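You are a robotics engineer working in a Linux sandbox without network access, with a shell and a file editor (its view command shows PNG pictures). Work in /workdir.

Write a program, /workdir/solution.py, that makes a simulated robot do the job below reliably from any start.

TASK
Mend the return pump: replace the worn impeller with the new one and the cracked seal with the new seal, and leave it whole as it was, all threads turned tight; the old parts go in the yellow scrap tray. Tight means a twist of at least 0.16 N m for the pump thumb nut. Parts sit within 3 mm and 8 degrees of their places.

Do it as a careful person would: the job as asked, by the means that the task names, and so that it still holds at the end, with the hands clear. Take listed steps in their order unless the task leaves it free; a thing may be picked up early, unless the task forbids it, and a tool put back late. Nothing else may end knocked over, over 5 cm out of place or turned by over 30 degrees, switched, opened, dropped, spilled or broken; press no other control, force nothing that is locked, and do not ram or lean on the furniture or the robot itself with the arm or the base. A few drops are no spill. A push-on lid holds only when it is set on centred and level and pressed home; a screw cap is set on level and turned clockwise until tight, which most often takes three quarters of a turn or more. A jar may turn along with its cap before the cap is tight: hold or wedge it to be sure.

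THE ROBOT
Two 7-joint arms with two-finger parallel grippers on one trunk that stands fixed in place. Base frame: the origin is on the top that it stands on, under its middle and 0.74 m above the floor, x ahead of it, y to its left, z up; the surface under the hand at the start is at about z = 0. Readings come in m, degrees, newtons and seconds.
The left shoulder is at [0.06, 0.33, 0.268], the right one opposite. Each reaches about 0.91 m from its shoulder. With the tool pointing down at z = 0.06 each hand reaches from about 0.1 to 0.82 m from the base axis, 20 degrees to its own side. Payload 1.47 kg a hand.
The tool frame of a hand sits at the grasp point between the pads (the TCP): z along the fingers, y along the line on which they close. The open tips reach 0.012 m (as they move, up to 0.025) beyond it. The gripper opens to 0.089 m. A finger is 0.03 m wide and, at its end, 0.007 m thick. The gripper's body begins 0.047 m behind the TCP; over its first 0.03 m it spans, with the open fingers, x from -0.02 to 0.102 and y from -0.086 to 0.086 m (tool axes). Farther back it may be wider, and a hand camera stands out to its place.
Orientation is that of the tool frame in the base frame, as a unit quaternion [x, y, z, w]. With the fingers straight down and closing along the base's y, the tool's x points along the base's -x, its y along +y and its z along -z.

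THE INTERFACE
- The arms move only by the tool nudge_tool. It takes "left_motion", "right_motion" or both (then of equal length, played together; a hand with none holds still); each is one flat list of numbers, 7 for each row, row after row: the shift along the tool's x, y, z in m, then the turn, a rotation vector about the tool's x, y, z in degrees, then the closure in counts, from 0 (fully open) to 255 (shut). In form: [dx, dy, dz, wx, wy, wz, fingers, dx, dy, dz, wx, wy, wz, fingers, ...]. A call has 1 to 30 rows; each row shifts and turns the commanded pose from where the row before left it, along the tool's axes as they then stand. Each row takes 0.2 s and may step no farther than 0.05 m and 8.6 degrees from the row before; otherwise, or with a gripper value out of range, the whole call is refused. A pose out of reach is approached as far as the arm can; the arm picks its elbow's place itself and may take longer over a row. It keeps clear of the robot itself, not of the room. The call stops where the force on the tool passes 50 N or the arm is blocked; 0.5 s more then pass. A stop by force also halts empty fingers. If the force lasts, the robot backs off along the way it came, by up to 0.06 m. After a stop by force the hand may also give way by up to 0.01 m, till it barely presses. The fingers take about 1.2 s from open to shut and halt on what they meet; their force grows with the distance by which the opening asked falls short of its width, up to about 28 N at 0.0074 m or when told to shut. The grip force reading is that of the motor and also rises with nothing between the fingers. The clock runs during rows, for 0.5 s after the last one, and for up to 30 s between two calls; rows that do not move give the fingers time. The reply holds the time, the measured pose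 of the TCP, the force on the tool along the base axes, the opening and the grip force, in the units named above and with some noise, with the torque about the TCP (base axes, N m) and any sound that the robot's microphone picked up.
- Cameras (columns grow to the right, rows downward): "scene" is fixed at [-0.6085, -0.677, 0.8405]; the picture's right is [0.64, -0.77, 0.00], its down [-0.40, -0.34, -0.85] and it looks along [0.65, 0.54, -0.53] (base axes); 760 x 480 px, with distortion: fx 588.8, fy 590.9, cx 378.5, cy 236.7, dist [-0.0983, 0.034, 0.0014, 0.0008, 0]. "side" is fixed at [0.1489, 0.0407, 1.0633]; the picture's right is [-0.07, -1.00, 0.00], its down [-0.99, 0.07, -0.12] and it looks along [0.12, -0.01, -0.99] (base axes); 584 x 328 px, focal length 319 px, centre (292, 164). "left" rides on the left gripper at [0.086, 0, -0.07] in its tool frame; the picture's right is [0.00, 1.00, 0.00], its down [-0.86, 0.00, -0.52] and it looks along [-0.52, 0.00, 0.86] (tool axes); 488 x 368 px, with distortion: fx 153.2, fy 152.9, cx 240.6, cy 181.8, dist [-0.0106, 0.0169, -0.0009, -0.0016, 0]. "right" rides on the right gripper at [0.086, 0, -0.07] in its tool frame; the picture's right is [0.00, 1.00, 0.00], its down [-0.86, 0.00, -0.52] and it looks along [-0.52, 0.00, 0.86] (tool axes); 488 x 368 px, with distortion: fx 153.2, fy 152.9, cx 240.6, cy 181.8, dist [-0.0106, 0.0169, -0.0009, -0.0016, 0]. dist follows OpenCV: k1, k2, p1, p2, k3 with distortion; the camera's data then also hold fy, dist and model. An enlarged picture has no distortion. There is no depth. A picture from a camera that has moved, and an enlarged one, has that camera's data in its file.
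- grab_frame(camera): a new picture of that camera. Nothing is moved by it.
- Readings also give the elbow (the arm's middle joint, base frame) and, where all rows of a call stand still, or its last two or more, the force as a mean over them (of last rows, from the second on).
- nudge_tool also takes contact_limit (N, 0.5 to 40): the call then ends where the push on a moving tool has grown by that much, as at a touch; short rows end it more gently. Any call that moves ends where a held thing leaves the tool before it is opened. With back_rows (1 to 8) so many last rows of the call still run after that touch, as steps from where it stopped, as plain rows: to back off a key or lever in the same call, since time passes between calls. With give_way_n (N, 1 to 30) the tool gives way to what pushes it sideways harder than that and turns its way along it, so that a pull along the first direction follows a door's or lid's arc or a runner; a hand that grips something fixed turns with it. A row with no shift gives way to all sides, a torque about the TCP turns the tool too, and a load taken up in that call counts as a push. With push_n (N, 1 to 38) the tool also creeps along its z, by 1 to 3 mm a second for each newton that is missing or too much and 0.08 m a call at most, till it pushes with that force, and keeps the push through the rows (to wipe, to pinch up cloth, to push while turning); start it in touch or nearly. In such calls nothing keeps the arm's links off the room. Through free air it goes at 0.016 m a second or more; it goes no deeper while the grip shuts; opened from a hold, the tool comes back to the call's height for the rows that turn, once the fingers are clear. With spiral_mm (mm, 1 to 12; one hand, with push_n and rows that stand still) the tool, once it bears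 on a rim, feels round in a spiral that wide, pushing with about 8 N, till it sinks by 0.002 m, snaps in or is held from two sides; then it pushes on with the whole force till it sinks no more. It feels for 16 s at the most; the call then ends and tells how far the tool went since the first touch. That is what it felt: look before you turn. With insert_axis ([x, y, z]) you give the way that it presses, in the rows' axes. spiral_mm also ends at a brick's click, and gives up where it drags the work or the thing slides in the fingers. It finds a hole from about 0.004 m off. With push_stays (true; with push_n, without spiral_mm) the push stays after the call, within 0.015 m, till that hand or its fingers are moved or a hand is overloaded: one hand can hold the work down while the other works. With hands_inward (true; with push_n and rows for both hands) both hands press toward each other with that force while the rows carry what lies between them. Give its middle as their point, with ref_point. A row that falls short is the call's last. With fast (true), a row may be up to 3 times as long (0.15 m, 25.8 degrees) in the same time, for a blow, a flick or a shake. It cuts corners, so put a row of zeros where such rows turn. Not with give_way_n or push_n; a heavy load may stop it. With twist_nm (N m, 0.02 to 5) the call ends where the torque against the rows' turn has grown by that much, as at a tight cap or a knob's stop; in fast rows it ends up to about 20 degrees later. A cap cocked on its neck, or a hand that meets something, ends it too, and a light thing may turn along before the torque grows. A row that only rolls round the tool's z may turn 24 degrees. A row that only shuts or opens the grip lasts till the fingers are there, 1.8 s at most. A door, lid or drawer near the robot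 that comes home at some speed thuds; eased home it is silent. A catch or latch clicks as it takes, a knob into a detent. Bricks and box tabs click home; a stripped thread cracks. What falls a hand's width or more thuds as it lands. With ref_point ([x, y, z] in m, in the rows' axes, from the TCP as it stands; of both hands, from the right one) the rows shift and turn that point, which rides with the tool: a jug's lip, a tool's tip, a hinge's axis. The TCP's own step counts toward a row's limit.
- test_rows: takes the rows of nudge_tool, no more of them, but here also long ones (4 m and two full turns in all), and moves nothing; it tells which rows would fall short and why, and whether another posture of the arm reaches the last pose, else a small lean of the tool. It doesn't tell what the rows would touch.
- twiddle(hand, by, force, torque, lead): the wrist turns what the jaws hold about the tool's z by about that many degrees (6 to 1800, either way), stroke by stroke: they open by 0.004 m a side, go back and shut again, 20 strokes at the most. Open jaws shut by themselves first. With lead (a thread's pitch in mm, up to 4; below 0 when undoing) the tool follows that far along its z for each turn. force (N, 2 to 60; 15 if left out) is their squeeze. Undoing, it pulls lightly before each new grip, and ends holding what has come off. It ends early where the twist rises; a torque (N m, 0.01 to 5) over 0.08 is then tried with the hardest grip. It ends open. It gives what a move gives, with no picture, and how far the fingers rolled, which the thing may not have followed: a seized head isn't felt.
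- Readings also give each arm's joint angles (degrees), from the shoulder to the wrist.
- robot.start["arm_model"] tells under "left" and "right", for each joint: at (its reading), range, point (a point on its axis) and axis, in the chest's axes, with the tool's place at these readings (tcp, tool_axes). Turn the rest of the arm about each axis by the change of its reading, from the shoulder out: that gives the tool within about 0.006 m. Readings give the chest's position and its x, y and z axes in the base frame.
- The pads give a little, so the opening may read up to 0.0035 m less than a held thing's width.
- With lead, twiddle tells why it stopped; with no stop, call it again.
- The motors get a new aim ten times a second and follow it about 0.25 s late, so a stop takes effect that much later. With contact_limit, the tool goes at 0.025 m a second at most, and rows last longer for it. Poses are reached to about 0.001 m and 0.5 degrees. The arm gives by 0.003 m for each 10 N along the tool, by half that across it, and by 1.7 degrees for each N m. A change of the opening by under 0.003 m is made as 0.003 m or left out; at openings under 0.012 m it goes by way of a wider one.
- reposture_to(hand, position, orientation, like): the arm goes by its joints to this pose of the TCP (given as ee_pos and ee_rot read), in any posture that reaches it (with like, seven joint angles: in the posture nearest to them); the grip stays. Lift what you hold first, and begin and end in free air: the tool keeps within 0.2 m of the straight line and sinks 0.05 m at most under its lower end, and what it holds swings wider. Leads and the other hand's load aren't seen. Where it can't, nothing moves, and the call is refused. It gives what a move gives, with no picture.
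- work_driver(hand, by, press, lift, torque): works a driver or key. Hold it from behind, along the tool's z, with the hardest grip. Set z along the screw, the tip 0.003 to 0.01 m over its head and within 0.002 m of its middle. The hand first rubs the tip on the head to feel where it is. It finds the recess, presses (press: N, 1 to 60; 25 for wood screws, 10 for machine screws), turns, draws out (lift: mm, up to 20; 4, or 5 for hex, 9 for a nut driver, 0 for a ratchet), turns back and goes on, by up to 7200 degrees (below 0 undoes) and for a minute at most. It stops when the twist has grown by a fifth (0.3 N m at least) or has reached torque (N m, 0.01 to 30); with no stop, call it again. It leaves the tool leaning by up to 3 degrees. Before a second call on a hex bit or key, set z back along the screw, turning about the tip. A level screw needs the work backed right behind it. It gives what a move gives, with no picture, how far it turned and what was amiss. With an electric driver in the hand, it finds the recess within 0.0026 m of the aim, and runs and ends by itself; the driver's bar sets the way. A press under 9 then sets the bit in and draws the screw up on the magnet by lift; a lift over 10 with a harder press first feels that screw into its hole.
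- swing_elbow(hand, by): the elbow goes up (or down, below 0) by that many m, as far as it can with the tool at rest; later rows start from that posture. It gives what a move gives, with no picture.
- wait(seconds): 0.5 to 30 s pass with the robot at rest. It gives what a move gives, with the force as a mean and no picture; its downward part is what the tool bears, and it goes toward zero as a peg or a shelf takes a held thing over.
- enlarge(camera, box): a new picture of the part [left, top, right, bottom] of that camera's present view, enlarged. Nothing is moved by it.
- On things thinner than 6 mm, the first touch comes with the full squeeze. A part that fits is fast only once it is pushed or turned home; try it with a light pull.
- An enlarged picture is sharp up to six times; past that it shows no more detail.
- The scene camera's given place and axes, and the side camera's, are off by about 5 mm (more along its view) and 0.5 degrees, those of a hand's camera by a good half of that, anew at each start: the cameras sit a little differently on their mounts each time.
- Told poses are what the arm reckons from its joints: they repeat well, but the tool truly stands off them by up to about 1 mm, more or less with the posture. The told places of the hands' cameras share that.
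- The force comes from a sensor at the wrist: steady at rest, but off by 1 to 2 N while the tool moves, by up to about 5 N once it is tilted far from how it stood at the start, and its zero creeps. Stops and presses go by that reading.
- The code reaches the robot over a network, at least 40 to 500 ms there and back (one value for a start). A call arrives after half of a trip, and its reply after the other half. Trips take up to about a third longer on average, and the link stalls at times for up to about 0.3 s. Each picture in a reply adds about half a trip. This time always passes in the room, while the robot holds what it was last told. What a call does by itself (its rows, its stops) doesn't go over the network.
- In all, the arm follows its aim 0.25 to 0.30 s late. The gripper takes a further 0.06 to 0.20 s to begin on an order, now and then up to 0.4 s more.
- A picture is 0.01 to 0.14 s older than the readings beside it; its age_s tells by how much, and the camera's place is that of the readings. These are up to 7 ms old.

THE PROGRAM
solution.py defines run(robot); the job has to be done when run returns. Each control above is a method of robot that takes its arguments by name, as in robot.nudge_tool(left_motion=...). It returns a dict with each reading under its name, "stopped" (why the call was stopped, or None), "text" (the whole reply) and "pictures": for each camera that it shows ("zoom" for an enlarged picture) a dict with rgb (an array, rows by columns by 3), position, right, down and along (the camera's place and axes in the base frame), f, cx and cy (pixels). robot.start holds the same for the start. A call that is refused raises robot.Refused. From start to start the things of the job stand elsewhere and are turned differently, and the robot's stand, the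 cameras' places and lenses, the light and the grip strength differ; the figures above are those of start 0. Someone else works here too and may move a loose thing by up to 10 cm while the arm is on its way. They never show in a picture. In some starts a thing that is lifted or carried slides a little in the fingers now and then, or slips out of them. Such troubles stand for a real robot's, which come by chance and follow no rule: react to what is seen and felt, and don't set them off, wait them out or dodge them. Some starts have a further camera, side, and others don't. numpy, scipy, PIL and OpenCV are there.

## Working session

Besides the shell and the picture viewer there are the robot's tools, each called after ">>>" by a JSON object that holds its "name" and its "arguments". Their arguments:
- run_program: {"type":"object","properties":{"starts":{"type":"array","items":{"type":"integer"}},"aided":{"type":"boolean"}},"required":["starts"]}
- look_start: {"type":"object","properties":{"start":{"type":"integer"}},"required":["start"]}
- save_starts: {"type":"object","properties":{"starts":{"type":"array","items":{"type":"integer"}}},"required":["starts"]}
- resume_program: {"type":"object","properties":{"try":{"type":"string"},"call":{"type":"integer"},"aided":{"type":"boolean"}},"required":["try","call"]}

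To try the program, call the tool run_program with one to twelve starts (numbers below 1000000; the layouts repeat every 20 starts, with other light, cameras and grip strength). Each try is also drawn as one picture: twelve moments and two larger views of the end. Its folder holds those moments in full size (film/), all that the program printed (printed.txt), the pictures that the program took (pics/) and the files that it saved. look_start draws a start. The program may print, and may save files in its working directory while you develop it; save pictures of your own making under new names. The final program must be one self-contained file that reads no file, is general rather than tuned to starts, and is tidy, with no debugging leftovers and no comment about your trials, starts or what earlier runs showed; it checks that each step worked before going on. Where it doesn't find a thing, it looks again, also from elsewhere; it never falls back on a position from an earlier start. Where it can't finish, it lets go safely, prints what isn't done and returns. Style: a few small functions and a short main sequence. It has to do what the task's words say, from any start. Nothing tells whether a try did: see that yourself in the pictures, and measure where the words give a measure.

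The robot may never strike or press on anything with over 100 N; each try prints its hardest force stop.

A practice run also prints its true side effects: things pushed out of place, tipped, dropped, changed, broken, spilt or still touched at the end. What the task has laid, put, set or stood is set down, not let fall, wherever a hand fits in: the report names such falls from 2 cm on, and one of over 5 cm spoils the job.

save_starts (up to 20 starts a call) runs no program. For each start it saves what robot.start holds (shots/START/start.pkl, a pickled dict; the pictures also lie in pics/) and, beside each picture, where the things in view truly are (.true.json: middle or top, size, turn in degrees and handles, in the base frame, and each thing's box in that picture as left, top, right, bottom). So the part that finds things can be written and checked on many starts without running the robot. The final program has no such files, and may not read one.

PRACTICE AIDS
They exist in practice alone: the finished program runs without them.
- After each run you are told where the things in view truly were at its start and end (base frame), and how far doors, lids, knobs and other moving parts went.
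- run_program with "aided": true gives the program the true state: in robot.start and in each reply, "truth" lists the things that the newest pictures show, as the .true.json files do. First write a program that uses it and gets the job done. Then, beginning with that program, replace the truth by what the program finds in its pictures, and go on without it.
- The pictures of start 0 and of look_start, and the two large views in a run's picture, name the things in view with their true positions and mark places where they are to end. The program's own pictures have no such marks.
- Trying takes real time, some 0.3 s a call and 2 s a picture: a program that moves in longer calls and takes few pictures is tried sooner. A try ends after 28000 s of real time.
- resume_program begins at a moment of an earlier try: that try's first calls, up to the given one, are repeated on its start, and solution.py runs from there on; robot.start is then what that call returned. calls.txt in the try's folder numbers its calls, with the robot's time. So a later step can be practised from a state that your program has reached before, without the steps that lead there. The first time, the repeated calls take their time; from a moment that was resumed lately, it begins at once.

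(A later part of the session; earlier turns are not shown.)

```bash
cd /workdir && cat src/d_bench.py
```

```text
# ---------------------------------------------------------------- the parts

# The tool's pose in a part's own axes, the width that it grips and the opening that it comes with.
Hold = namedtuple("Hold", "tcp axes width opening")


def hold_at(tips, lean, yaw, width, opening):
    axes = turn("y", lean) @ pointing_down(yaw)
    return Hold(np.array(tips) - TIP_REACH * axes[:, 2], axes, width, opening)


NUT_HOLDS = [hold_at([0, 0, -0.0115], 0, 0, 0.024, 0.031)]
COVER_HOLDS = [hold_at([0, 0, 0.008], 0, yaw, 0.03, 0.044) for yaw in (90, -90)]
IMPELLER_HOLDS = [hold_at([0, 0, -0.0125 + abs(lean) * 0.0002], lean, 0, 0.037, 0.05) for lean in (0, 15, -15, 28, -28)]
SEAL_HOLDS = [hold_at([0.021, 0, -0.0013], 7, yaw, 0.009, 0.018) for yaw in (90, -90)]

# Where a fallen part can be taken: round pieces of it (middle, axis, width), in its own axes.
NUT_HANDLES = [((0, 0, -0.0055), UP, 0.024)]
IMPELLER_HANDLES = [((0, 0, -0.007), UP, 0.037)]
COVER_HANDLES = [((0, 0, 0.015), UP, 0.03), ((0, 0, -0.013), UP, 0.057), ((0, -0.047, -0.012), toward(90), 0.018),
                 ((0.048, 0, -0.013), UP, 0.018), ((-0.048, 0, -0.013), UP, 0.018)]
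SEAL_HANDLES = [(0.022 * toward(angle), toward(angle + 90), 0.008) for angle in range(0, 360, 30)]


class Part:
    """A part of the pump. It has no pose while it is carried; while it is lost, its pose is a guess."""

    def __init__(self, name, colour, shape, holds, handles, see=None):
        self.name, self.colour, self.shape, self.holds, self.handles, self.see = name, colour, shape, holds, handles, see
        self.pose, self.seated, self.lost, self.tried = None, False, False, []

    def middle(self):
        return self.shape.middle_of(self.pose)

    def bottom(self):
        return self.middle()[2] - self.shape.depth(self.pose[1])

    def bounds(self):
        """An upright cylinder round the part: middle, radius and top."""
        points = (self.shape.rim - self.shape.middle) @ self.pose[1].T
        return self.middle(), np.hypot(points[:, 0], points[:, 1]).max(), self.middle()[2] + points[:, 2].max()

    def stands(self):
        return tilt_of(self.pose[1]) < 1

    def place(self, pose):
        """Note a measured pose; a part that is all but upright is taken to be so."""
        origin, axes = pose
        if self.shape is SEAL and axes[2, 2] < 0:
            axes = axes @ turn("x", 180)
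        self.pose, self.lost = (origin, turn("z", heading(axes[:, 0])) if tilt_of(axes) < 7 else axes), False

    def alike(self, pose):
        """The poses that are the same as this one for the part."""
        return [(pose[0], pose[1] @ turn("z", spin)) for spin in range(0, 1 if self.shape is COVER else 360, 15)]

    def any_holds(self):
        """Holds for the part as it lies: the jaws close across a handle, the tool leaning either way."""
        origin, axes = self.pose
        for (middle, axis, width), spin, lean, aside in product(
                self.handles, range(0, 360, 15), range(-30, 61, 15), (0, -0.006, 0.006)):
            jaws = rotmat(np.radians(spin) * axes @ axis) @ toward(heading(axes @ axis) + 90)
            tool = leaning(heading(jaws) - 90, np.degrees(np.arcsin(np.clip(-jaws[2], -1, 1))), lean)
            tips = origin + axes @ middle + tool @ [aside, 0, 0.0015 if self.shape is SEAL else 0.007]
            tips[2] = max(tips[2], 0.001 + 0.015 * abs(tool[2, 0]) + (width / 2 + 0.013) * abs(jaws[2]))
            hold = Hold(axes.T @ (tips - TIP_REACH * tool[:, 2] - origin), axes.T @ tool, width, width + 0.012)
            if self.shape is SEAL:
                fits = lean == aside == 0 and abs(jaws[2]) + abs((axes @ axis)[2]) < 0.2 and tips[2] > origin[2] - 0.005
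            else:
                fits = (abs(jaws[2]) < 0.52 and np.linalg.norm(tips - origin - axes @ middle) < 0.012
                        and self.shape.distance(hold.tcp + outline(hold.opening) @ hold.axes.T).min() > 0.002)
            if fits:
                yield hold

    def rightings(self, hold):
        """Axes that the part may be set down with in this hold: upright, or as near to that as the hand can lean."""
        def fits(axes):
            tcp, tool = placed(self.shape.lying(np.zeros(3), axes), hold)
            return tool[2, 2] < -0.45 and (tcp + outline(hold.opening) @ tool.T)[:, 2].min() > -0.003

        leaned = [leaning(0, tip, lean) @ hold.axes.T for tip in (0, -25, 25) for lean in range(-60, 61, 15)]
        return list(filter(fits, sorted([np.eye(3)] + leaned, key=tilt_of)))[:3]


# ---------------------------------------------------------------- the workplace

class Bench:
    """Both arms and what is known of the table. One arm works while the other one rests."""

    def __init__(self, robot):
        self.room = Room()
        self.arms = [Arm(robot, side, self.room) for side in SHOULDERS]
        self.nuts = [Part("thumb nut", "white", NUT, NUT_HOLDS, NUT_HANDLES, see_nut) for _ in range(2)]
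        self.cover = Part("cover", "black", COVER, COVER_HOLDS, COVER_HANDLES, see_ears)
        self.new_impeller = Part("new impeller", "blue", IMPELLER, IMPELLER_HOLDS, IMPELLER_HANDLES, see_impeller)
        self.old_impeller = Part("worn impeller", "brown", IMPELLER, IMPELLER_HOLDS, IMPELLER_HANDLES)
        self.new_seal = Part("new seal", "red", SEAL, SEAL_HOLDS, SEAL_HANDLES, see_seal)
        self.old_seal = Part("cracked seal", "grey", SEAL, SEAL_HOLDS, SEAL_HANDLES)
        self.parts = [*self.nuts, self.cover, self.old_impeller, self.old_seal, self.new_impeller, self.new_seal]
        self.survey = self.studs = self.tray = self.tray_along = None
        self.cover_turn = 0

    def pump(self, z):
        return at(self.studs.mean(axis=0), z)

    def seat(self, part):
        """The part's pose in the pump, as the arm at work has measured it."""
        axes = turn("z", heading(self.studs[1] - self.studs[0]) + self.cover_turn)
        if part in self.nuts:
            return self.studs[self.nuts.index(part)], axes
        return self.pump({COVER: EAR_TOP, IMPELLER: IMPELLER_TOP, SEAL: SEAL_SEAT}[part.shape]), axes

    def off_tray(self, p):
        """How far these points are outside the tray's rim, seen from above."""
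        return (abs((p - self.tray) @ turn("z", heading(self.tray_along)))[..., :2] - TRAY_HALF).max(axis=-1)

    def over_tray(self, p):
        return self.off_tray(p) < -TRAY_WALL

    def in_pump_body(self, p, well=0.014):
        """Which points lie in the pump's body, outside a well of this radius."""
        radius = np.linalg.norm((p - self.pump(0))[..., :2], axis=-1)
        return (radius >= well) & (radius < 0.032) & (p[..., 2] < SEAL_SEAT - 0.007)

    def in_tray(self, part):
        return self.over_tray(part.middle()) and part.bottom() < 0.016

    def able(self):
        return [arm for arm in self.arms if arm.studs is not None] or self.arms

    def handiest(self, p):
        """The arms, first the one that is better placed for p."""
        return sorted(self.able(), key=lambda arm: abs(apart(p, arm.shoulder) - 0.45))

    def rest(self, but=None):
        for arm in self.arms * 2:
            if arm is not but:
                arm.rest()

    def use(self, arm, p=None):
        """Bring this arm in high over the pump, or over p, in an easy posture."""
        self.rest(but=arm)
        if arm.studs is not None:
            self.studs = arm.studs
        p = self.room.nearest(self.pump(0) if p is None else p)
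        if not any(arm.jump(arm.over(arm.upright(p + back * toward(arm.bearing(p))), SURVEY_Z, 0.36)) for back in (0, -0.1, -0.2)):
            raise Trouble(f"the {arm.side} arm cannot come to the work")
        return arm

    def views(self, p, radius, stations):
        """Pictures of p, one by one, with either arm from these stations (roll, z) over it."""
        near = self.room.nearest(p)
        for arm in self.handiest(p):
            self.use(arm, p).fingers(FULL_GAP)
            tight = min(self.room.clearance(arm.over(arm.upright(near, roll), TRAVEL_Z, 0.3)) for roll in range(-120, 121, 30))
            for roll, z in stations:
                pose = arm.over(arm.upright(near, roll), max(z, 0.31 * (tight < 0.02)), 0.3)
                if arm.can_reach([pose]):
                    arm.go(pose)
                    view = arm.look(p, radius)
                    if view.shows(p):
                        yield view

    def look_round(self, stations):
        """Survey the table with each hand camera; stations are (x, y, yaw) for the right arm."""
        views = []
        for arm in self.arms[::-1]:
            self.rest(but=arm)
            for x, y, yaw in stations:
                if arm.jump((np.array([x, y * arm.sign, SURVEY_Z]), pointing_down(yaw * arm.sign))):
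                    arm.fingers(FULL_GAP)
                    views.append(arm.look())
        return Survey(views, stations)

    def loose(self, but):
        return [part.bounds() for part in self.parts if not (part.pose is None or part.seated or part.lost or part is but)]

    def obstacles(self, but):
        """Upright cylinders (middle, radius, top) that the gripper should keep clear of."""
        closed = self.cover.seated
        found = ROBOT_POSTS + [(self.pump(0), 0.036, 0.133 if closed else 0.083), (self.pump(0), 0.08, 0.03)]
        found += [(stud, 0.013 if closed else 0.005, NUT_TOP if closed else STUD_TOP) for stud in self.studs]
        return found + self.loose(but)

    def crowding(self, pose, hold, obstacles):
        """0 for a pose with room round the gripper, more the closer it comes to things."""
        points = pose[0] + outline(hold.opening) @ pose[1].T
        fingers, off = points[:FINGER_POINTS], self.off_tray(points)
        things = np.array([np.maximum(np.hypot(*(points[:, :2] - middle[:2]).T) - radius, points[:, 2] - top)
                           for middle, radius, top in obstacles])
        wall = np.maximum(-off - TRAY_WALL if off[:FINGER_POINTS].mean() < 0 else off, points[:, 2] - TRAY_RIM).min()
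        gaps = np.r_[things.min(axis=1), wall + 0.01, self.room.clearance(pose, hold.opening) + 0.01, points[FINGER_POINTS:, 2].min()]
        cluttered = np.mean((on_map(self.survey.space, fingers) == 0) & (fingers[:, 2] < TRAY_RIM))
        rammed = things[:, FINGER_POINTS:].min() < -0.008
        return np.inf if rammed else float(np.sum(np.maximum(1 - gaps / 0.02, 0) ** 2) + 10 * (wall < 0.002) + 3 * cluttered)

    def free_spots(self, part, most=4):
        """Places for putting a part by on the bare table, handy to the pump; the cover has the first choice."""
        pump, points, space = self.pump(0), MAP[::2, ::2], self.survey.space[::2, ::2]
        taken = [(self.tray, 0.085, 0)]
        if self.cover.seated and part is not self.cover:
            taken += [(spot, COVER.radius + 0.015, 0) for spot in self.free_spots(self.cover, 1)]
        for middle, radius, top in self.obstacles(part) + taken:
            space = np.minimum(space, np.linalg.norm(points - at(middle, 0), axis=-1) - radius - min(0.4 * top, 0.045))
        space = space - max(part.shape.radius - 0.004, 0.024)
        way = np.array([on_map(self.room.heights, pump + t * (points - pump)) for t in np.linspace(0, 1, 40)])
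        reach = np.linalg.norm(points - at(self.handiest(pump)[0].shoulder, 0), axis=-1)
        score = 4 * np.minimum(space, 0.025) - np.linalg.norm(points - pump, axis=-1) - 2 * np.maximum(abs(reach - 0.48) - 0.12, 0)
        fit = (space > 0) & (way.max(axis=0) == 0) & (points[..., 0] > 0.14)
        return peaks(np.where(fit, score, -9), points, -8, 0.04 + part.shape.radius, most)

    def parking(self, part, stances=(np.eye(3),), spots=None):
        """Poses for a part on the bare table, turned so that it keeps clear of what stands there."""
        poses = part.shape.laid(spots or self.free_spots(part), stances)
        gaps = [min(on_map(self.survey.space, p + part.shape.rim @ axes.T).min(), 0.008) for p, axes in poses]
        return [pose for pose, gap in zip(poses, gaps) if gap == max(gaps)]

    def ranked(self, arm, part, hold, poses, upright):
        """The best of a part's poses for this arm and hold, with their costs."""
        def cost(pose, tool):
            again = sum(np.linalg.norm(tool[0] - p) + 0.02 * np.linalg.norm(rotvec(tool[1].T @ axes)) < 0.01 for p, axes in part.tried)
            return (arm.strain(tool) + 5 * (1 + tool[1][2, 2]) + self.crowding(tool, hold, obstacles) + 5 * again
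                    + upright * (tilt_of(pose[1]) / 8 + RANDOM.uniform(6, 8) * (tilt_of(pose[1]) > 3)))

        obstacles, tools = self.obstacles(part), [placed(pose, hold) for pose in poses]
        options = [(cost(pose, tool), pose) for pose, tool in zip(poses, tools) if arm.strain(tool) < np.inf]
        return sorted((option for option in options if option[0] < np.inf), key=lambda option: option[0])[:8]

    def plan(self, part, holds, sources, targets):
        """The easiest arm, hold, source and target for a move; targets gives the poses for a hold. The arm is brought in."""
        plans, ways = [], [(self.ranked(arm, part, hold, sources, False), arm, hold) for arm, hold in product(self.able(), holds)]
        for picks, arm, hold in sorted((way for way in ways if way[0]), key=lambda way: way[0][0][0])[:400]:
            puts = self.ranked(arm, part, hold, targets(hold), part.see is not None)
            plans += [(cost + more + 5 * apart(source[0], target[0]), arm, hold, source, target)
                      for (cost, source), (more, target) in product(picks, puts)]
        present, reached = None, {}
        for cost, arm, hold, *ends in sorted(plans, key=lambda plan: plan[0]):
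            keys = [(id(arm), id(hold), id(end)) for end in ends]
            for key, end in zip(keys, ends):
                if key not in reached and all(reached.get(k, True) for k in keys):
                    present = arm if arm is present else self.use(arm)
                    reached[key] = arm.can_come_to(placed(end, hold), hold.opening)
            if all(reached.get(key) for key in keys):
                present = arm if arm is present else self.use(arm)
                note("plan", part.name, arm.side, round(cost, 2), "tests", len(reached), [(placed(e, hold)[0].round(3).tolist(), round(arm.wrist_of(placed(e, hold))[1]), round(tilt_of(-placed(e, hold)[1])), round(tilt_of(e[1])), round(self.crowding(placed(e, hold), hold, self.obstacles(part)), 2)) for e in ends])  #D
                part.tried.append(placed(ends[0], hold))
                return arm, hold, *ends
        part.lost = not part.seated
        raise Trouble(f"neither arm has a way to move the {part.name}")
```

```bash
cd /workdir && cat src/e_find.py src/c_shape.py src/z_dev.py src/t_drop.py
```

```text
# ---------------------------------------------------------------- finding things

def find_pump(bench):
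    """The tops of the two thumb nuts, or None."""
    for guess in bench.survey.pumps():
        arm = bench.use(bench.handiest(guess)[0], guess)
        nuts = find_hole_pair(arm.look(guess, 0.09), guess, 0.08, NUT_HOLE)
        if nuts is not None:
            return nuts
    return None


def find_everything(bench):
    for stations in SURVEYS:
        bench.survey = bench.look_round(stations)
        found = [next(iter(bench.survey.patches(*patch)), None) for patch in (SEAL_PATCH, IMPELLER_PATCH, TRAY_PATCH)]
        if any(place is None for place in found):
            continue
        for place in found:
            bench.room.take_in(place, 0.02)
        bench.studs = find_pump(bench)
        note("found", found, bench.studs)  #D
        if bench.studs is not None:
            bench.room.take_in(bench.pump(0), 0.17)
            bench.new_seal.pose, bench.new_impeller.pose = (found[0], np.eye(3)), (at(found[1], IMPELLER_HEIGHT), np.eye(3))
            bench.tray, bench.tray_along = found[2], found[2] - bench.pump(0)
            bench.room.heights = bench.survey.heights(list(zip([bench.pump(0)] + found, (0.12, 0.15, 0.06, 0.13))))
            return
    raise Trouble("the pump, the spares or the tray are not to be seen")


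def calibrate(bench, arm):
    """Look at the nuts from all round: this tells the studs' places and the camera's mount. Returns the views."""
    bench.use(arm)
    middle, sights = bench.pump(NUT_TOP), []
    for roll, z in ((0, SURVEY_Z), (-110, 0.2), (-40, 0.175), (40, 0.175), (110, 0.2)):
        pose = arm.over(arm.upright(middle, roll), z, 0.3)
        if arm.can_reach([pose]):
            arm.go(pose)
            view = arm.look(middle, 0.07)
            nuts = find_hole_pair(view, middle, 0.075, NUT_HOLE)
            if nuts is not None:
                sights.append((view, view.pixels(np.array(sorted(nuts, key=lambda p: apart(p, bench.studs[0]))))))

    def misses(x):
        arm.mount[:], studs = x[:6], x[6:].reshape(2, 2)
        seen = np.array([view.on_level(pixels, NUT_TOP)[:, :2] for view, pixels in sights])
        return np.r_[(seen - studs).ravel() / 0.0002, x[:3] / 0.003, x[3:6] / 0.005, (apart(*studs) - STUD_SPAN) / 0.0001]

    if len(sights) >= 3:
        fit = least_squares(misses, np.r_[np.zeros(6), bench.studs[:, :2].ravel()], x_scale=0.001, loss="soft_l1")
        note("calibrated", arm.side, len(sights), (fit.x * 1000).round(1), abs(fit.fun).max().round(1))  #D
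        if np.sum(abs(misses(fit.x)) > 4) <= 2 * (len(sights) > 3):
            arm.studs = bench.studs = np.c_[fit.x[6:].reshape(2, 2), [NUT_TOP] * 2]
            return [view for view, _ in sights]
    arm.mount[:] = 0
    return []


def get_ready(bench):
    find_everything(bench)
    views = [view for arm in bench.arms for view in calibrate(bench, arm)]
    if not views:
        raise Trouble("the pump cannot be measured")
    origin, axes = bench.seat(bench.cover)
    sides = sum(COVER.match(v, v.edges(2), np.array([origin] * 2), axes @ turn("z", [[0], [180]])) for v in views)
    note("outlet", sides / len(views), heading(axes[:, 0]))  #D
    bench.cover_turn += 180 * int(np.argmax(sides))
    for part in (*bench.nuts, bench.cover, bench.old_impeller, bench.old_seal):
        part.pose, part.seated = bench.seat(part), True


def look_at_tray(bench):
    """Note where the tray stands now; returns the picture."""
    for view in bench.views(bench.tray, 0.2, [(0, SURVEY_Z), (-120, 0.26), (120, 0.26)]):
        seen = see_tray(view, bench.tray, 0.12)
        note("tray", seen)  #D
        if seen is not None:
            bench.tray, along = seen[0], toward(seen[1])
            bench.tray_along = along if along @ bench.tray_along > 0 else -along
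            return view
    raise Trouble("the tray is not to be seen")


def seen_in_tray(bench, part):
    """Whether the part's colour hides the tray's yellow floor where the part should lie."""
    view, points = look_at_tray(bench), grid(part.middle(), 0.03, 0.001)
    _, green, blue = np.moveaxis(np.log(view.sample(view.rgb, points) + 6), 2, 0)
    hidden = (green - blue < 0.7 * np.percentile(green - blue, 75)) & bench.over_tray(points)
    share = np.mean(hidden * view.sample(view.coloured(part.colour), points))
    note("in tray", part.name, round(share, 2))  #D
    return bench.in_tray(part) and share > 0.085


def sight(bench, arm, part, reaches=(0.03, 0.13)):
    """Look for an upright part where it was, then farther round; notes its pose and tells how far that changed."""
    (before, axes), part.lost = part.pose, True
    for half in reaches:
        seen = part.see(arm.look(before, half + part.shape.radius), before, half)
        if seen is not None and seen.ndim == 2:
            axes, seen = turn("z", wrap(heading(seen[1] - seen[0]) - heading(axes[:, 0]), 180)) @ axes, seen.mean(axis=0)
        note("sight", part.name, half, None if seen is None else ((seen - before) * 1000).round(1))  #D
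        if seen is not None and (apart(seen, before) < 0.015 or all(apart(seen, p) > r for p, r, _ in bench.obstacles(part))):
            part.place((seen, axes))
            return apart(seen, before)
    raise Trouble(f"the {part.name} is not to be seen where it was")


def look_closely(bench, part, guess, again=True):
    """Fit a part's shape to pictures from all round a place; returns how well it fits, and the pose."""
    guess = at(guess, SEAL_SEAT + 0.005) if bench.in_pump_body(guess, 0) else guess
    stations = [(roll, max(TRAVEL_Z, guess[2] + 0.11)) for roll in (-120, 0, 120)]
    views = list(islice(bench.views(guess, part.shape.radius + 0.04, stations), 3))
    if len(views) < 2:
        return 0, None
    pose, score = part.shape.fit(views, guess, part.colour, bench.in_pump_body)
    middle = part.shape.middle_of(pose)
    note("fit", part.name, "guess", guess.round(3), len(views), "score %.2f" % score, middle.round(3), round(tilt_of(pose[1])))  #D
    if again and score > WEAK_FIT and apart(middle, guess) > 0.018:
        return max((score, pose), look_closely(bench, part, middle, False), key=lambda fit: fit[0])
    return score, pose


def locate(bench, part):
    """Find a lost part, however it lies: where it should be, else where something new has turned up or on the pump."""
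    score, pose = look_closely(bench, part, part.middle())
    if score < CLEAR_FIT:
        known = [(p, radius + 0.012) for p, radius, _ in ROBOT_POSTS + bench.loose(part)] + [(bench.pump(0), 0.04)]
        guesses = bench.look_round(bench.survey.stations).arrivals(bench.survey, min(part.shape.radius + 0.003, 0.04), known)
        for guess in guesses[:2] + [part.shape.middle_of(bench.seat(part))] + guesses[2:]:
            if score < CLEAR_FIT:
                score, pose = max((score, pose), look_closely(bench, part, guess), key=lambda fit: fit[0])
    if score < FAIR_FIT:
        raise Trouble(f"the {part.name} is nowhere to be seen")
    part.place(pose)
    offset = pose[0] - bench.seat(part)[0]
    in_seat = part.stands() and np.hypot(*offset[:2]) < 0.0035 and abs(offset[2]) < 0.009
    part.seated = in_seat and (part.seated or part.shape is SEAL)


# ---------------------------------------------------------------- parts in any pose

class Shape:
    """A part made of cylinders (end, end, radius; in mm) in its own axes. A radius below 0 is a bore.
    The part shows its colour on a ring of radius core in the first cylinder."""

    EYES = 0.27 * unit(RANDOM.normal(size=(800, 3)))

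    def __init__(self, core, *cylinders):
        self.cylinders = [(np.array(a) / 1000, np.array(b) / 1000, r / 1000) for a, b, r in cylinders]
        self.core = sum(self.cylinders[0][:2]) / 2 + SPOKES[::5] * core / 1000
        rims, sides = [], []
        for a, b, r in self.cylinders:
            axis = unit(b - a)
            for angle in np.linspace(0, 2 * np.pi, int(abs(r) * 1400) + 1, endpoint=False):
                out = rotmat(angle * axis) @ unit(np.cross(axis, [1, 0.1, 0]))
                rims += [(end + abs(r) * out + 0 * self.EYES, np.cross(axis, out)) for end in (a, b)]
            stations = np.linspace(a, b, 2 * int(np.linalg.norm(b - a) / 0.004) * (r > 0) + 1)[1::2]
            sides += [(p + side * unit(np.cross(axis, self.EYES - p)), axis) for p in stations for side in (r, -r)]
        self.rim = np.array([points[0] for points, _ in rims])
        self.middle, self.radius = (self.rim.min(axis=0) + self.rim.max(axis=0)) / 2, np.ptp(self.rim, axis=0).max() / 2
        self.contours = np.stack([points for points, _ in rims + sides], axis=1).astype(np.float32)
        self.along = np.float32([along for _, along in rims + sides])
        rays = unit(self.EYES[:, None] - self.contours)
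        visible = np.all([self.distance(self.contours + way * rays) > -0.0003 for way in np.geomspace(0.002, 0.05, 8)], axis=0)
        self.weights = np.float32(visible / visible.sum(axis=1, keepdims=True))

    def distance(self, points):
        """How far these points, in the part's axes, are outside it."""
        return np.min([np.maximum(np.linalg.norm(np.cross(points - a, unit(b - a)), axis=-1) - r,
                                  abs((points - (a + b) / 2) @ unit(b - a)) - np.linalg.norm(b - a) / 2)
                       for a, b, r in self.cylinders if r > 0], axis=0)

    def middle_of(self, pose):
        return pose[0] + pose[1] @ self.middle

    def depth(self, axes):
        """How far the part reaches down from its middle when it is turned like this."""
        return -(axes[..., 2, :] @ (self.rim - self.middle).T).min(axis=-1)

    def lying(self, spot, axes):
        """The pose of the part when it rests on this spot, turned like this."""
        return spot + self.depth(axes) * UP - axes @ self.middle, axes

    def laid(self, spots, stances):
        """The poses on these spots, in these stances at every heading."""
        return [self.lying(spot, turn("z", way) @ axes) for spot, axes, way in product(spots, stances, range(0, 360, 15))]

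    def match(self, view, edges, places, axes):
        """How well the part's edges lie along those of a picture, for each of these poses."""
        eye, camera = view.camera()
        eyes, turned = np.float32(np.einsum("hi,hij->hj", eye - places, axes)), np.float32(axes.swapaxes(1, 2) @ camera)
        nearest = np.argmax(eyes @ self.EYES.T, axis=1)
        x, y, z = np.moveaxis((self.contours[nearest] - eyes[:, None]) @ turned, 2, 0)
        dx, dy, dz = np.moveaxis(self.along @ turned, 2, 0)
        dx, dy = dx - dz * x / z, dy - dz * y / z
        found = cv2.remap(edges, np.float32(view.centre[0] + view.f * x / z), np.float32(view.centre[1] + view.f * y / z),
                          cv2.INTER_LINEAR)
        weights = self.weights[nearest]
        wanted = np.array([dy * dy - dx * dx, -2 * dx * dy]) / (dx * dx + dy * dy + 1e-6)
        wanted -= 0.5 * (wanted * weights).sum(axis=2, keepdims=True)
        return np.einsum("hpk,khp,hp->h", found, wanted, weights)

    def rate(self, views, images, taken, places, axes):
        """How well these poses suit the edges and colours of the views, where nothing else has taken the room."""
        cores, rims = (places[:, None] + points @ axes.swapaxes(1, 2) for points in (self.core, self.rim[::5]))
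        share = np.mean([view.sample(mask, cores) for view, (_, mask) in zip(views, images)], axis=(0, 2))
        score = np.minimum(share / 0.75, 1) * ~taken(rims).any(axis=1)
        live = score >= min(0.3, score.max())
        score[live] *= np.mean([self.match(v, edges, places[live], axes[live]) for v, (edges, _) in zip(views, images)], axis=0)
        return score * live

    def fit(self, views, guess, colour, taken):
        """The pose with its middle near guess that suits the views best, and how well it does."""
        axes, masks = Rotation.random(30000 * len(self.cylinders), RANDOM).as_matrix(), [v.coloured(colour) for v in views]
        middles = guess + RANDOM.uniform([-1, -1, -0.7], 1, (len(axes), 3)) * min(0.01 + 0.6 * self.radius, 0.026)
        for blur in np.geomspace(0.0008 + 0.05 * self.radius, 0.0004, 14):
            middles[:, 2] = np.maximum(middles[:, 2], self.depth(axes) - 0.16 * self.radius)
            places = middles - axes @ self.middle
            images = [(v.edges(blur * v.f / np.linalg.norm(v.place - guess)), mask) for v, mask in zip(views, masks)]
            score = np.concatenate([self.rate(views, images, taken, places[i:i + 1000], axes[i:i + 1000])
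                                    for i in range(0, len(axes), 1000)])
            best = np.argsort(-score)[:max(40, len(score) // 16)]
            result = (places[best[0]], axes[best[0]]), float(score[best[0]])
            shake = RANDOM.normal(size=(2, len(best), 8, 3)) * (np.arange(8) > 0)[:, None] * blur * 0.8
            middles = (middles[best, None] + shake[0]).reshape(-1, 3)
            axes = rotmat(shake[1].reshape(-1, 3) / (0.8 * self.radius)) @ np.repeat(axes[best], 8, axis=0)
            axes[7::8] = axes[::8] @ turn("z", 180)
            middles[7::8] = places[best] + axes[7::8] @ self.middle
        return result


NUT = Shape(8, ((0, 0, -11), (0, 0, 0), 12), ((0, 0, -17), (0, 0, -11), 8), ((0, 0, -17), (0, 0, 0), -3.3))
IMPELLER = Shape(14, ((0, 0, -13.5), (0, 0, -11), 18.8), ((0, 0, -52), (0, 0, -13.5), 10),
                 *[(18.8 * toward(way) - 0.9 * UP, -18.8 * toward(way) - 0.9 * UP, 0.9) for way in range(0, 180, 45)])
SEAL = Shape(24, ((0, 0, -2.5), (0, 0, 2.5), 27), ((0, 0, -2.5), (0, 0, 2.5), -21))
COVER = Shape(25, ((0, 0, -26), (0, 0, 0.5), 28.5), ((0, 0, 0.5), (0, 0, 24), 15), ((0, 0, -26), (0, 0, -6), -21.5),
              ((0, -55, -12), (0, -28, -12), 9), *[((x, 0, -26), (x, 0, 0), r) for x in (48, -48) for r in (9, -3.5)])


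# ---- development wrapper
import time as _time, traceback as _tb
np.set_printoptions(suppress=True, linewidth=200)
_log = open("log.txt", "w") if __name__ != "offline" else None
def note(*a): print("#", *a, file=_log, flush=True)
class _Spy:
    def __init__(s, robot):
        s.r, s.start, s.Refused, s.n, s.T = robot, robot.start, robot.Refused, 0, {}
        s.last = {}; s.truth(robot.start)
    def truth(s, o):
        for t in o.get("truth") or []:
            if t["name"] in ("pump leaflet",): continue
            s.last[t["name"]] = t
            c = t.get("centre", t.get("top")); key = (tuple(c), t.get("tilt"))
            old = s.T.setdefault(t["name"], [])
            if key not in old:
                old.append(key); del old[:-3 if "nut" in t["name"] else -1]
                print("   T", t["name"], c, t.get("yaw"), t.get("tilt"), file=_log)
    def __getattr__(s, name):
        f = getattr(s.r, name)
        def call(**k):
            s.n += 1
            args = {a: (len(v) // 7 if "motion" in a else np.round(v, 3).tolist() if isinstance(v, list) else v) for a, v in k.items() if a not in ("orientation", "like", "box")}
            try: o = f(**k)
            except s.Refused as e:
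                print(s.n, name, args, "REFUSED", str(e)[:200], file=_log, flush=True); raise
            h = k.get("hand") or k.get("camera") or ("left" if "left_motion" in k else "right")
            extra = [l for l in o["text"].split("\n") if not l.startswith(("left", "right", "chest", "clock"))]
            if name == "test_rows":
                print(s.n, "test", h, o["text"][:160].replace("\n", " ") if "fall short" in o["text"] else "ok", file=_log, flush=True)
            elif name in ("enlarge", "grab_frame"): print(s.n, "pic", h, file=_log, flush=True)
            else:
                for a in ("left_motion", "right_motion", "hand", "position"): args.pop(a, None)
                print(s.n, name[:3], h[0], "t", o["clock"], o[h + "_ee_pos"], "F", o[h + "_force"], "gap", o[h + "_finger_gap"], o[h + "_grasp_force"], "q", [round(q) for q in o[h + "_joint angles"]], args or "", [e[:150] for e in extra] or "", file=_log, flush=True)
            s.truth(o)
            return o
        return call
import pickle as _pk, zlib as _zl, base64 as _b64
_RESUME = globals().get("_RESUME")
def _copy(o, d):
    for k, v in d.items(): setattr(o, k, v)
def checkpoint(robot, bench, todo):
    global _RESUME
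    if _RESUME:
        d = _pk.loads(_zl.decompress(_b64.b64decode(_RESUME))); _RESUME = None
        todo = todo[[t[0] for t in todo].index(d["name"]):]
        for o, e in zip(bench.arms + bench.parts, d["objects"]): _copy(o, e)
        _copy(bench, d["bench"]); _copy(bench.room, d["room"]); views = []
        for png, e in d["views"]:
            v = View(dict(e, rgb=cv2.imdecode(png, 1)), bench.arms[e["arm"]].mount); views.append(v)
        bench.survey = Survey(views, d["stations"]); robot.n = d["n"]
    if not todo: return todo
    note("STEP", todo[0][0], "after call", robot.n)
    if bench.survey is not None:
        plain = lambda o, *no: {k: v for k, v in vars(o).items() if k not in no}
        d = dict(name=todo[0][0], n=robot.n, objects=[plain(a, "robot", "reply", "load", "room") for a in bench.arms] + [{k: v for k, v in vars(p).items() if k in ("pose", "seated", "lost", "tried")} for p in bench.parts],
                 bench={k: v for k, v in vars(bench).items() if k not in ("arms", "parts", "nuts", "survey", "robot", "room") and not isinstance(v, (Part, Arm))}, stations=bench.survey.stations, room=dict(zone=bench.room.zone, heights=bench.room.heights.astype(np.float16)),
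                 views=[(cv2.imencode(".jpg", v.rgb.astype(np.uint8), [1, 95])[1], dict(f=v.f, cx=v.centre[0], cy=v.centre[1], position=v.place, right=v.axes[:, 0], down=v.axes[:, 1], along=v.axes[:, 2], arm=int(v.mount is bench.arms[1].mount))) for v in bench.survey.views])
        open("state_%d.txt" % robot.n, "w").write(_b64.b64encode(_zl.compress(_pk.dumps(d))).decode())
    return todo
_run = run
def run(robot):
    t = _time.time()
    try: _run(_Spy(robot))
    except Exception:
        note("EXC", _tb.format_exc())
        print(_tb.format_exc().strip().split("\n")[-1])
    note("wall", round(_time.time() - t))


_rng = None
_ODDS = {"cover": 0.45, "thumb nut": 0.12, "worn impeller": 0.25, "cracked seal": 0.25, "new seal": 0.2, "new impeller": 0.3}
_dropped = {}
def carry(arm, pose, height, _carry=carry):
    global _rng
    if _rng is None: _rng = np.random.default_rng(int(abs(arm.robot.start["pictures"]["scene"]["position"][0]) * 1e5) + 1) if "scene" in arm.robot.start.get("pictures", {}) else np.random.default_rng(1)
    part, hold = arm.load
    if _rng.random() < _ODDS[part.name] and part not in _dropped:
        _dropped[part] = 1
        poses = arm.path([arm.over(pose)], 0.025)[0]
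        k = int(_rng.integers(0, len(poses)))
        if k: arm.follow(poses[:k])
        rest = poses[k:k + 4]
        if part.name == "cover" and _rng.random() < 0.7:
            arm.go((arm.aim[0] + 0.03 * UP, arm.aim[1] @ turn("y", 45))); rest = [arm.aim]
        note("FORCED DROP", part.name, arm.aim[0].round(3))
        arm.gap_asked = hold.width + 0.02
        arm.follow(rest); arm.follow([arm.aim] * 3); arm.fingers(0)
        raise Trouble("dropped")
    return _carry(arm, pose, height)
```

```bash
cd /workdir && cat src/c_see.py; ls runs/038; cat lg
```

```text
# ---------------------------------------------------------------- pictures

class View:
    """A hand camera's picture. mount is how far that camera sits off its told place."""

    def __init__(self, picture, mount):
        self.rgb = picture["rgb"].astype(np.float32)
        self.f, self.centre = picture["f"], np.array([picture["cx"], picture["cy"]])
        self.place, self.mount = np.array(picture["position"], float), mount
        self.axes = rotmat(rotvec(np.transpose([picture[k] for k in ("right", "down", "along")])))
        self.light = np.log(self.rgb.mean(axis=2) + 8)

    def camera(self):
        return self.place + self.axes @ self.mount[:3], self.axes @ rotmat(self.mount[3:])

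    def pixels(self, points):
        place, axes = self.camera()
        local = (points - place) @ axes
        return self.centre + self.f * local[..., :2] / np.maximum(local[..., 2:], 1e-3)

    def on_level(self, pixel, z):
        place, axes = self.camera()
        ray = (pixel - self.centre) / self.f @ axes[:, :2].T + axes[:, 2]
        return place + ray * (z - place[2]) / ray[..., 2:]

    def sample(self, image, points):
        uv = self.pixels(points).astype(np.float32)
        return cv2.remap(image, uv[..., 0], uv[..., 1], cv2.INTER_LINEAR, None, cv2.BORDER_REPLICATE)

    def rescaled(self, p, ratio):
        """Where a thing seen at p is, if it is truly ratio times as large."""
        return self.camera()[0] + (p - self.camera()[0]) * ratio

    def covers(self, points):
        uv = self.pixels(points)
        return (uv > 1).all(-1) & (uv < np.array(self.light.shape[::-1]) - 2).all(-1)

    def shows(self, points):
        """Which points lie in the picture and not behind the open gripper."""
        x, y = np.moveaxis((self.pixels(points) - self.centre) / self.f, -1, 0)
        finger = (y > 0.13) & (abs(x) > 0.36) & (abs(x) < 0.42 + 1.7 * y)
        return self.covers(points) & ~finger & (y < 0.78)

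    def slope(self):
        return np.hypot(*np.gradient(cv2.GaussianBlur(self.light, (0, 0), 1.0)))

    def new_edges(self, before):
        """1 where this picture has an edge and an earlier one from the same place has none."""
        pixels = np.moveaxis(np.indices(self.light.shape)[::-1], 0, -1)
        old = before.sample(cv2.dilate(before.slope(), np.ones((3, 3))), self.on_level(pixels, 0))
        return np.clip((self.slope() - old) / 0.025 - 0.3, 0, 1)

    def edges(self, blur):
        """The way that the edges run at each pixel, as the cosine and sine of twice its angle."""
        gy, gx = np.gradient(cv2.GaussianBlur(np.log(self.rgb + 8), (0, 0), 1.2), axis=(0, 1))
        doubled = np.stack([gx * gx - gy * gy, 2 * gx * gy], axis=-1).sum(axis=2)
        return cv2.GaussianBlur(doubled / ((gx * gx + gy * gy).sum(axis=2, keepdims=True) + 0.001), (0, 0), blur)

    def coloured(self, colour):
        r, g, b = np.moveaxis(np.log(cv2.GaussianBlur(self.rgb, (0, 0), 0.7) + 6), 2, 0)
        light, neutral = (r + g + b) / 3 - np.median(self.light), 0.45 - abs(r - b)
        margins = {"red": (r - g - 0.6, r - b - 0.6),
                   "blue": (b - r - 0.4, b - g - 0.15),
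                   "yellow": (g - b - 0.8, 0.55 - (r - g)),
                   "brown": (0.25 - abs(r - g - 0.3), 0.25 - abs(g - b - 0.47), -0.1 - light),
                   "white": (neutral, light - 0.05),
                   "grey": (neutral, light + 0.6),
                   "black": (neutral, -0.1 - light)}[colour]
        return np.clip(0.5 + 4 * np.min(margins, axis=0), 0, 1)


def band(inner, outer, step):
    """A kernel that averages over a ring."""
    size = np.linalg.norm(grid(np.zeros(3), outer + step, step), axis=-1)
    kernel = np.clip((outer - size) / step + 0.5, 0, 1) * np.clip((size - inner) / step + 0.5 + (inner == 0), 0, 1)
    return (kernel / kernel.sum()).astype(np.float32)


def mean_over(image, inner, outer, step):
    return cv2.filter2D(image.astype(np.float32), -1, band(inner, outer, step))


def peaks(score, points, least, spacing, most=8):
    """The best places of a score map, best first."""
    found, score = [], score.copy()
    while len(found) < most and score.max() > least:
        found.append(points[np.unravel_index(score.argmax(), score.shape)])
        score[np.linalg.norm(points - found[-1], axis=-1) < spacing] = -np.inf
    return found


def hole_score(view, points, radius):
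    """About 1 at the middle of a dark round hole of this radius in an even face, whatever the light."""
    step = points[1, 0, 0] - points[0, 0, 0]
    light = cv2.GaussianBlur(view.sample(view.light, points), (0, 0), max(1, 0.0003 / step))
    slope = np.array(np.gradient(light, step))
    slope /= np.hypot(*slope) + 30
    kernel = band(radius - 0.0004, radius + 0.0004, step)
    out = grid(np.zeros(3), step * (len(kernel) // 2), step) / radius
    mean, square = (mean_over(image, 1.5 * radius, 2 * radius, step) for image in (light, light ** 2))
    rim = sum(cv2.filter2D(slope[k], -1, (kernel * out[..., k]).astype(np.float32)) for k in (0, 1))
    return rim - 1.5 * np.sqrt(abs(square - mean ** 2))


SPOKES = np.array([toward(angle) for angle in range(0, 360, 6)])


def circle_through(points, clear, middle, radius):
    """Middle and radius of the level circle through the clear points, and the share that fits."""
    def miss(c):
        return (np.linalg.norm(points[:, :2] - c[:2], axis=1) - c[2]) * clear / 0.0001

    c = np.r_[middle[:2], radius]
    for width in (5, 1.5):
        c = least_squares(miss, c, loss="cauchy", f_scale=width, x_scale=0.001).x
    return at(c, middle[2]), c[2], float(np.mean(clear & (abs(miss(c)) < 3)))


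def fit_circle(view, middle, radius, reach):
    """The level circle near this one where it gets lighter outward."""
    ticks = np.linspace(radius - reach, radius + reach, 81)
    light = np.exp(view.sample(view.light, middle + SPOKES[:, None] * ticks[:, None]))
    rise = np.gradient(cv2.GaussianBlur(light, (0, 1), 0.00015 / (reach / 40)), axis=1)
    clear = rise.max(axis=1) > 0.25 * np.percentile(rise.max(axis=1), 70)
    return circle_through(middle + SPOKES * ticks[rise.argmax(axis=1)][:, None], clear, middle, radius)


def find_holes(view, middle, half, radius):
    """Middles of the dark round holes of this radius in even faces on the level of middle, nearest first."""
    points = grid(middle, half, 0.0004)
    found = []
    for guess in peaks(hole_score(view, points, radius) * view.covers(points), points, 0.45, 0.01):
        centre, size, share = fit_circle(view, guess, radius, 0.0012)
        face = view.sample(view.light, centre + SPOKES[None] * 1.8 * radius)
        if share > 0.7 and abs(size / radius - 1) < 0.2 and np.ptp(np.percentile(face, [5, 95])) < 0.5:
            found.append(centre)
    return sorted(found, key=lambda p: apart(p, middle))


def find_hole_pair(view, middle, half, radius):
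    """Two holes as far apart as the studs, or None."""
    holes = find_holes(view, middle, half, radius)
    pairs = [(p, q) for i, p in enumerate(holes) for q in holes[:i] if abs(apart(p, q) / STUD_SPAN - 1) < 0.08]
    return np.array(min(pairs, key=lambda pair: apart(sum(pair) / 2, middle))) if pairs else None


def patch_near(view, colour, middle, half, inner, outer, least):
    """Where a ring or disc near middle has most of this colour, or None."""
    points = grid(middle, half + outer, 0.001)
    mask = view.sample(view.coloured(colour), points) * view.covers(points)
    return next(iter(peaks(mean_over(mask, inner, outer, 0.001), points, least, outer, 1)), None)


def see_seal(view, guess, half):
    """The middle of the red ring; its size tells its height."""
    middle = patch_near(view, "red", guess, half, 0.02, 0.028, 0.25)
    ticks, red = np.linspace(0.012, 0.036, 97), view.coloured("red")
    for _ in range(3):
        if middle is None:
            return None
        runs = view.sample(red, middle + SPOKES[:, None] * ticks[:, None])
        width = runs.sum(axis=1) * (ticks[1] - ticks[0])
        line = middle + SPOKES * (runs @ ticks / (runs.sum(axis=1) + 1e-6))[:, None]
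        middle, radius, share = circle_through(line, (width > 0.005) & (width < 0.012), middle, SEAL_RADIUS)
        middle = view.rescaled(middle, SEAL_RADIUS / radius) if 0.015 < radius < 0.035 else None
    return middle if share > 0.4 else None


def fit_star(view, guess, half):
    """The hub of an impeller's eight vanes on the level of guess, and how clearly they show."""
    step = 0.0004
    points = grid(guess, half + 0.02, step)
    light = cv2.GaussianBlur(view.sample(np.log(view.rgb.max(axis=2) + 8), points), (0, 0), 1)
    x, y, _ = np.moveaxis(grid(np.zeros(3), 0.018, step), -1, 0)
    size, scores = np.hypot(x, y), []
    for phase in range(0, 45, 3):
        off = size * np.sin(np.radians(wrap(np.degrees(np.arctan2(y, x)) - phase, 45))) / 0.0012
        ridge = (1 - off ** 2) * np.exp(-off ** 2 / 2)
        inside = (size > 0.006) & (size < 0.017)
        kernel = (ridge - ridge[inside].mean()) * inside
        scores.append(cv2.filter2D(light, -1, (kernel / abs(kernel).sum()).astype(np.float32)))
    score = np.max(scores, axis=0) * (np.linalg.norm(points - guess, axis=-1) < half)
    weight = np.maximum(score - 0.9 * score.max(), 0)
    return np.tensordot(weight, points, 2) / (weight.sum() + 1e-12), float(score.max())


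def see_impeller(view, guess, half):
    """The hub of the blue impeller, if it stands upright."""
    middle = patch_near(view, "blue", guess - 0.006 * UP, half, 0, 0.018, 0.3)
    if middle is None:
        return None
    hub, clearness = fit_star(view, at(middle, guess[2]), 0.012)
    note("star", hub, clearness)  #D
    return hub if clearness > 0.14 else None


def see_nut(view, guess, half):
    """The hole in the top of a nut."""
    return next(iter(find_holes(view, guess, half, NUT_HOLE)), None)


def see_ears(view, guess, half):
    """The holes in the cover's ears; their distance tells their height."""
    ears = find_hole_pair(view, guess, half + STUD_SPAN / 2, EAR_HOLE)
    return None if ears is None else view.rescaled(ears, STUD_SPAN / apart(*ears))


def see_tray(view, guess, half):
    """The middle of the yellow tray's rim and the heading of its long side."""
    points = grid(at(guess, TRAY_RIM), half + 0.1, 0.001)
    mask = (view.sample(view.coloured("yellow"), points) * view.covers(points) > 0.5).astype(np.uint8)
    outlines = cv2.findContours(cv2.morphologyEx(mask, cv2.MORPH_OPEN, np.ones((3, 3))),
                                cv2.RETR_EXTERNAL, cv2.CHAIN_APPROX_NONE)[0]
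    if not outlines:
        return None
    (j, i), sides, angle = cv2.minAreaRect(max(outlines, key=cv2.contourArea))
    if np.abs(np.sort(sides)[::-1] * 0.001 - 2 * TRAY_HALF).max() > 0.02:
        return None
    return points[0, 0] + 0.001 * np.array([i, j, 0]), (90 if sides[0] > sides[1] else 0) - angle


class Survey:
    """What wide views from above tell of the table: where things are and where it is free."""

    def __init__(self, views, stations):
        self.views, self.stations = views, stations
        seen = np.array([v.shows(MAP) for v in views])
        edges = np.array([self.busy(v) for v in views])
        self.robot = self.near([(p, radius) for p, radius, _ in ROBOT_POSTS])
        self.clutter = ((edges & seen).sum(axis=0) > (~edges & seen).sum(axis=0)) & ~self.robot
        self.space = self.distance_to(self.clutter | self.robot | ~seen.any(axis=0))

    def near(self, discs):
        return np.any([np.linalg.norm(MAP - at(p, 0), axis=-1) < radius for p, radius in discs], axis=0)

    def distance_to(self, mask):
        return cv2.distanceTransform((~mask).astype(np.uint8), cv2.DIST_L2, 5) * MAP_STEP

    def closed(self, mask, radius):
        disc = (band(0, radius, MAP_STEP) > 0).astype(np.uint8)
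        return cv2.morphologyEx(mask.astype(np.uint8), cv2.MORPH_CLOSE, disc) > 0

    def busy(self, view):
        return self.closed(view.sample(view.slope(), MAP) > 0.028, 0.026)

    def heights(self, known):
        """A bound on the height of the clutter outside the known discs: wide things may rise steeply from their near side."""
        wide = ~self.closed(~self.closed(self.clutter & ~self.near(known), 0.04), 0.045)
        inward = unit(at(known[0][0], 0) - MAP)
        depth = np.mean([on_map(wide, MAP + way * inward) for way in np.linspace(0, 0.11, 12)], axis=0)
        return cv2.dilate(TALLEST * depth * wide, np.ones((7, 7)))

    def merged(self, measure, z):
        """The mean of a measure over the views, on the level z."""
        points = MAP + z * UP
        seen = np.array([v.shows(points) for v in self.views])
        values = np.array([v.sample(measure(v), points) for v in self.views])
        return (values * seen).sum(axis=0) / (seen.sum(axis=0) + 0.5)

    def patches(self, colour, z, inner, outer, least):
        """Where a ring or disc at height z has this colour, best first."""
        score = mean_over(self.merged(lambda v: v.coloured(colour), z), inner, outer, MAP_STEP)
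        return peaks(score * ~self.robot, MAP + z * UP, least, 2 * outer + 0.02, 3)

    def pumps(self):
        """Places with two light nuts to either side of something dark, best first."""
        light = self.merged(lambda v: v.light - np.median(v.light[:200]), NUT_TOP)
        spot, cells = mean_over(light, 0, 0.012, MAP_STEP), np.moveaxis(np.indices(light.shape), 0, -1)
        nut = spot - mean_over(light, 0.016, 0.024, MAP_STEP)
        shifts = [toward(angle)[:2] * STUD_SPAN / 2 / MAP_STEP for angle in range(0, 180, 5)]
        pair = np.max([np.minimum(*[map_coordinates(nut, np.moveaxis(cells + sign * shift, -1, 0), order=1)
                                    for sign in (1, -1)]) for shift in shifts], axis=0)
        score = np.minimum(pair, -mean_over(light, 0, 0.024, MAP_STEP))
        return peaks(score * ~self.robot, MAP + NUT_TOP * UP, 0.1, 0.06, 5)

    def arrivals(self, earlier, radius, known):
        """Where a thing of this radius has turned up since an earlier survey, outside the known discs; best first."""
        fresh = {view: view.new_edges(min(earlier.views, key=lambda v: np.linalg.norm(v.place - view.place)))
                 for view in self.views}
        levels, unknown = np.array([0.008, 0.02, 0.035]), ~self.near(known)
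        score = np.array([mean_over(self.merged(fresh.get, z) ** 2 * unknown, 0, radius, MAP_STEP) for z in levels])
        return peaks(score.max(axis=0), MAP + levels[score.argmax(axis=0)][..., None] * UP, 0.02, radius + 0.02, 7)
#!/usr/bin/env python3
"""lg run from-pattern [lines]: notes, with the true places at each fit"""
import sys,re
on=False; last={}; out=[]
for n,l in enumerate(open(f'/workdir/runs/{sys.argv[1]}/log.txt'),1):
    l=l.rstrip()
    m=re.match(r'   T (.*?) (\[.*)',l)
    if m:
        k=m[1].replace('pump ',''); last[k]=(last.get(k,[])+[m[2].replace(', ',' ')])[-(2 if 'nut' in k else 1):]; continue
    if not l.startswith('#'): continue
    on=on or bool(re.search(sys.argv[2],l))
    if not on or re.match('# (tray|star|STEP)',l): continue
    l=l[2:].replace('; the commanded pose is now the measured one','').replace('the force on the tool changed by as much as was asked; the commanded pose now lies on the row\'s line, as far along as the tool got','CONTACT').replace('did not get through: ','').replace(', ',' ')
    l=re.sub(r' +',' ',l).replace('0.','.')
    m=re.match(r'fit (.*?) guess',l)
    if m: l+=' TRUE '+' '.join(last.get(m[1],[])).replace('0.','.')
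    out.append(f'{n}: {l}')
print('\n'.join(out[:int(sys.argv[3]) if len(sys.argv)>3 else 30]))ls: cannot access 'runs/038': No such file or directory
```

```bash
cd /workdir && ls runs | tail -40; for s in 136 125 126 135; do d=$(ls -d runs/038*_$s* 2>/dev/null | head -1); echo $d; done
```

```text
032_start5
032_start8
033_start0
034_start0
035_start0
036_start11
036_start14
036_start16
036_start17
036_start18
036_start19
036_start2
036_start3
036_start6
036_start7
036_start9
037_start100
037_start101
037_start102
037_start103
037_start104
037_start105
037_start106
037_start108
037_start109
037_start113
037_start116
037_start117
038_start120
038_start121
038_start122
038_start124
038_start125
038_start126
038_start128
038_start130
038_start131
038_start135
038_start136
038_start137
```

```bash
cd /workdir && for s in 136 125 126 135 120 121 122; do echo "== $s"; grep -n "TROUBLE\|FORCED" runs/038_start$s/log.txt | cut -c1-170 | head -14; done
```

```text
== 136
280:# FORCED DROP cover [0.209 0.069 0.23 ]
286:# TROUBLE dropped
361:# TROUBLE the cover is not in the fingers
389:# TROUBLE something is in the way over the cover
538:# TROUBLE the right arm did not get through: stopped in row 2 (right hand): the held thing left the tool; the commanded pose is now the measured one
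579:# TROUBLE the right arm did not get through: stopped in row 2 (right hand): the held thing left the tool; the commanded pose is now the measured one
618:# TROUBLE the right arm did not get through: stopped in row 2 (right hand): the held thing left the tool; the commanded pose is now the measured one
660:# TROUBLE the right arm did not get through: stopped in row 2 (right hand): the held thing left the tool; the commanded pose is now the measured one
699:# TROUBLE the right arm did not get through: stopped in row 2 (right hand): the held thing left the tool; the commanded pose is now the measured one
== 125
241:# FORCED DROP thumb nut [0.165 0.168 0.2  ]
248:# TROUBLE dropped
381:# FORCED DROP cover [0.204 0.11  0.23 ]
388:# TROUBLE dropped
458:# TROUBLE something is in the way of the fingers at the cover
489:# TROUBLE something is in the way of the fingers at the cover
707:# TROUBLE the left arm did not get through: stopped in row 3 (left hand): the held thing left the tool; the commanded pose is now the measured one
850:# TROUBLE the right arm did not get through: stopped in row 2 (right hand): the held thing left the tool; the commanded pose is now the measured one
892:# TROUBLE the right arm did not get through: stopped in row 2 (right hand): the held thing left the tool; the commanded pose is now the measured one
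937:# TROUBLE the right arm did not get through: stopped in row 2 (right hand): the held thing left the tool; the commanded pose is now the measured one
1094:# FORCED DROP new impeller [ 0.204 -0.18   0.2  ]
1099:# TROUBLE dropped
1252:# TROUBLE the right arm cannot come to the work
1449:# TROUBLE the right arm cannot come to the work
== 126
353:# TROUBLE the right arm did not get through: stopped in row 2 (right hand): the held thing left the tool; the commanded pose is now the measured one
512:# FORCED DROP new impeller [ 0.244 -0.11   0.2  ]
517:# TROUBLE dropped
795:# FORCED DROP thumb nut [ 0.275 -0.216  0.2  ]
801:# TROUBLE dropped
893:# TROUBLE the thumb nut is not in the fingers
981:# TROUBLE the thumb nut is not in the fingers
1063:# TROUBLE the thumb nut is not in the fingers
1144:# TROUBLE the thumb nut is not in the fingers
== 135
364:# TROUBLE the right arm did not get through: stopped in row 2 (right hand): the held thing left the tool; the commanded pose is now the measured one
408:# TROUBLE the right arm did not get through: stopped in row 2 (right hand): the held thing left the tool; the commanded pose is now the measured one
467:# FORCED DROP cracked seal [0.243 0.253 0.2  ]
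472:# TROUBLE dropped
550:# TROUBLE neither arm has a way to move the cracked seal
585:# TROUBLE neither arm has a way to move the cracked seal
616:# TROUBLE neither arm has a way to move the cracked seal
651:# TROUBLE neither arm has a way to move the cracked seal
682:# TROUBLE neither arm has a way to move the cracked seal
717:# TROUBLE neither arm has a way to move the cracked seal
748:# TROUBLE neither arm has a way to move the cracked seal
783:# TROUBLE neither arm has a way to move the cracked seal
818:# TROUBLE neither arm has a way to move the cracked seal
== 120
272:# FORCED DROP cover [0.308 0.032 0.23 ]
282:# TROUBLE dropped
601:# TROUBLE the new impeller is not to be seen where it was
703:# FORCED DROP new impeller [ 0.383 -0.094  0.2  ]
708:# TROUBLE dropped
== 121
== 122
281:# FORCED DROP cover [ 0.124 -0.027  0.2  ]
286:# TROUBLE dropped
346:# TROUBLE something is in the way of the fingers at the cover
482:# FORCED DROP cracked seal [0.149 0.01  0.2  ]
486:# TROUBLE dropped
551:# TROUBLE something is in the way of the fingers at the cracked seal
587:# TROUBLE something is in the way over the cracked seal
728:# TROUBLE the new impeller is not to be seen where it was
792:# FORCED DROP new impeller [ 0.164 -0.194  0.2  ]
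798:# TROUBLE dropped
949:# TROUBLE the left arm did not get through: stopped in row 4 (left hand): the held thing left the tool; the commanded pose is now the measured one
1155:# TROUBLE the thumb nut is not to be seen where it was
```

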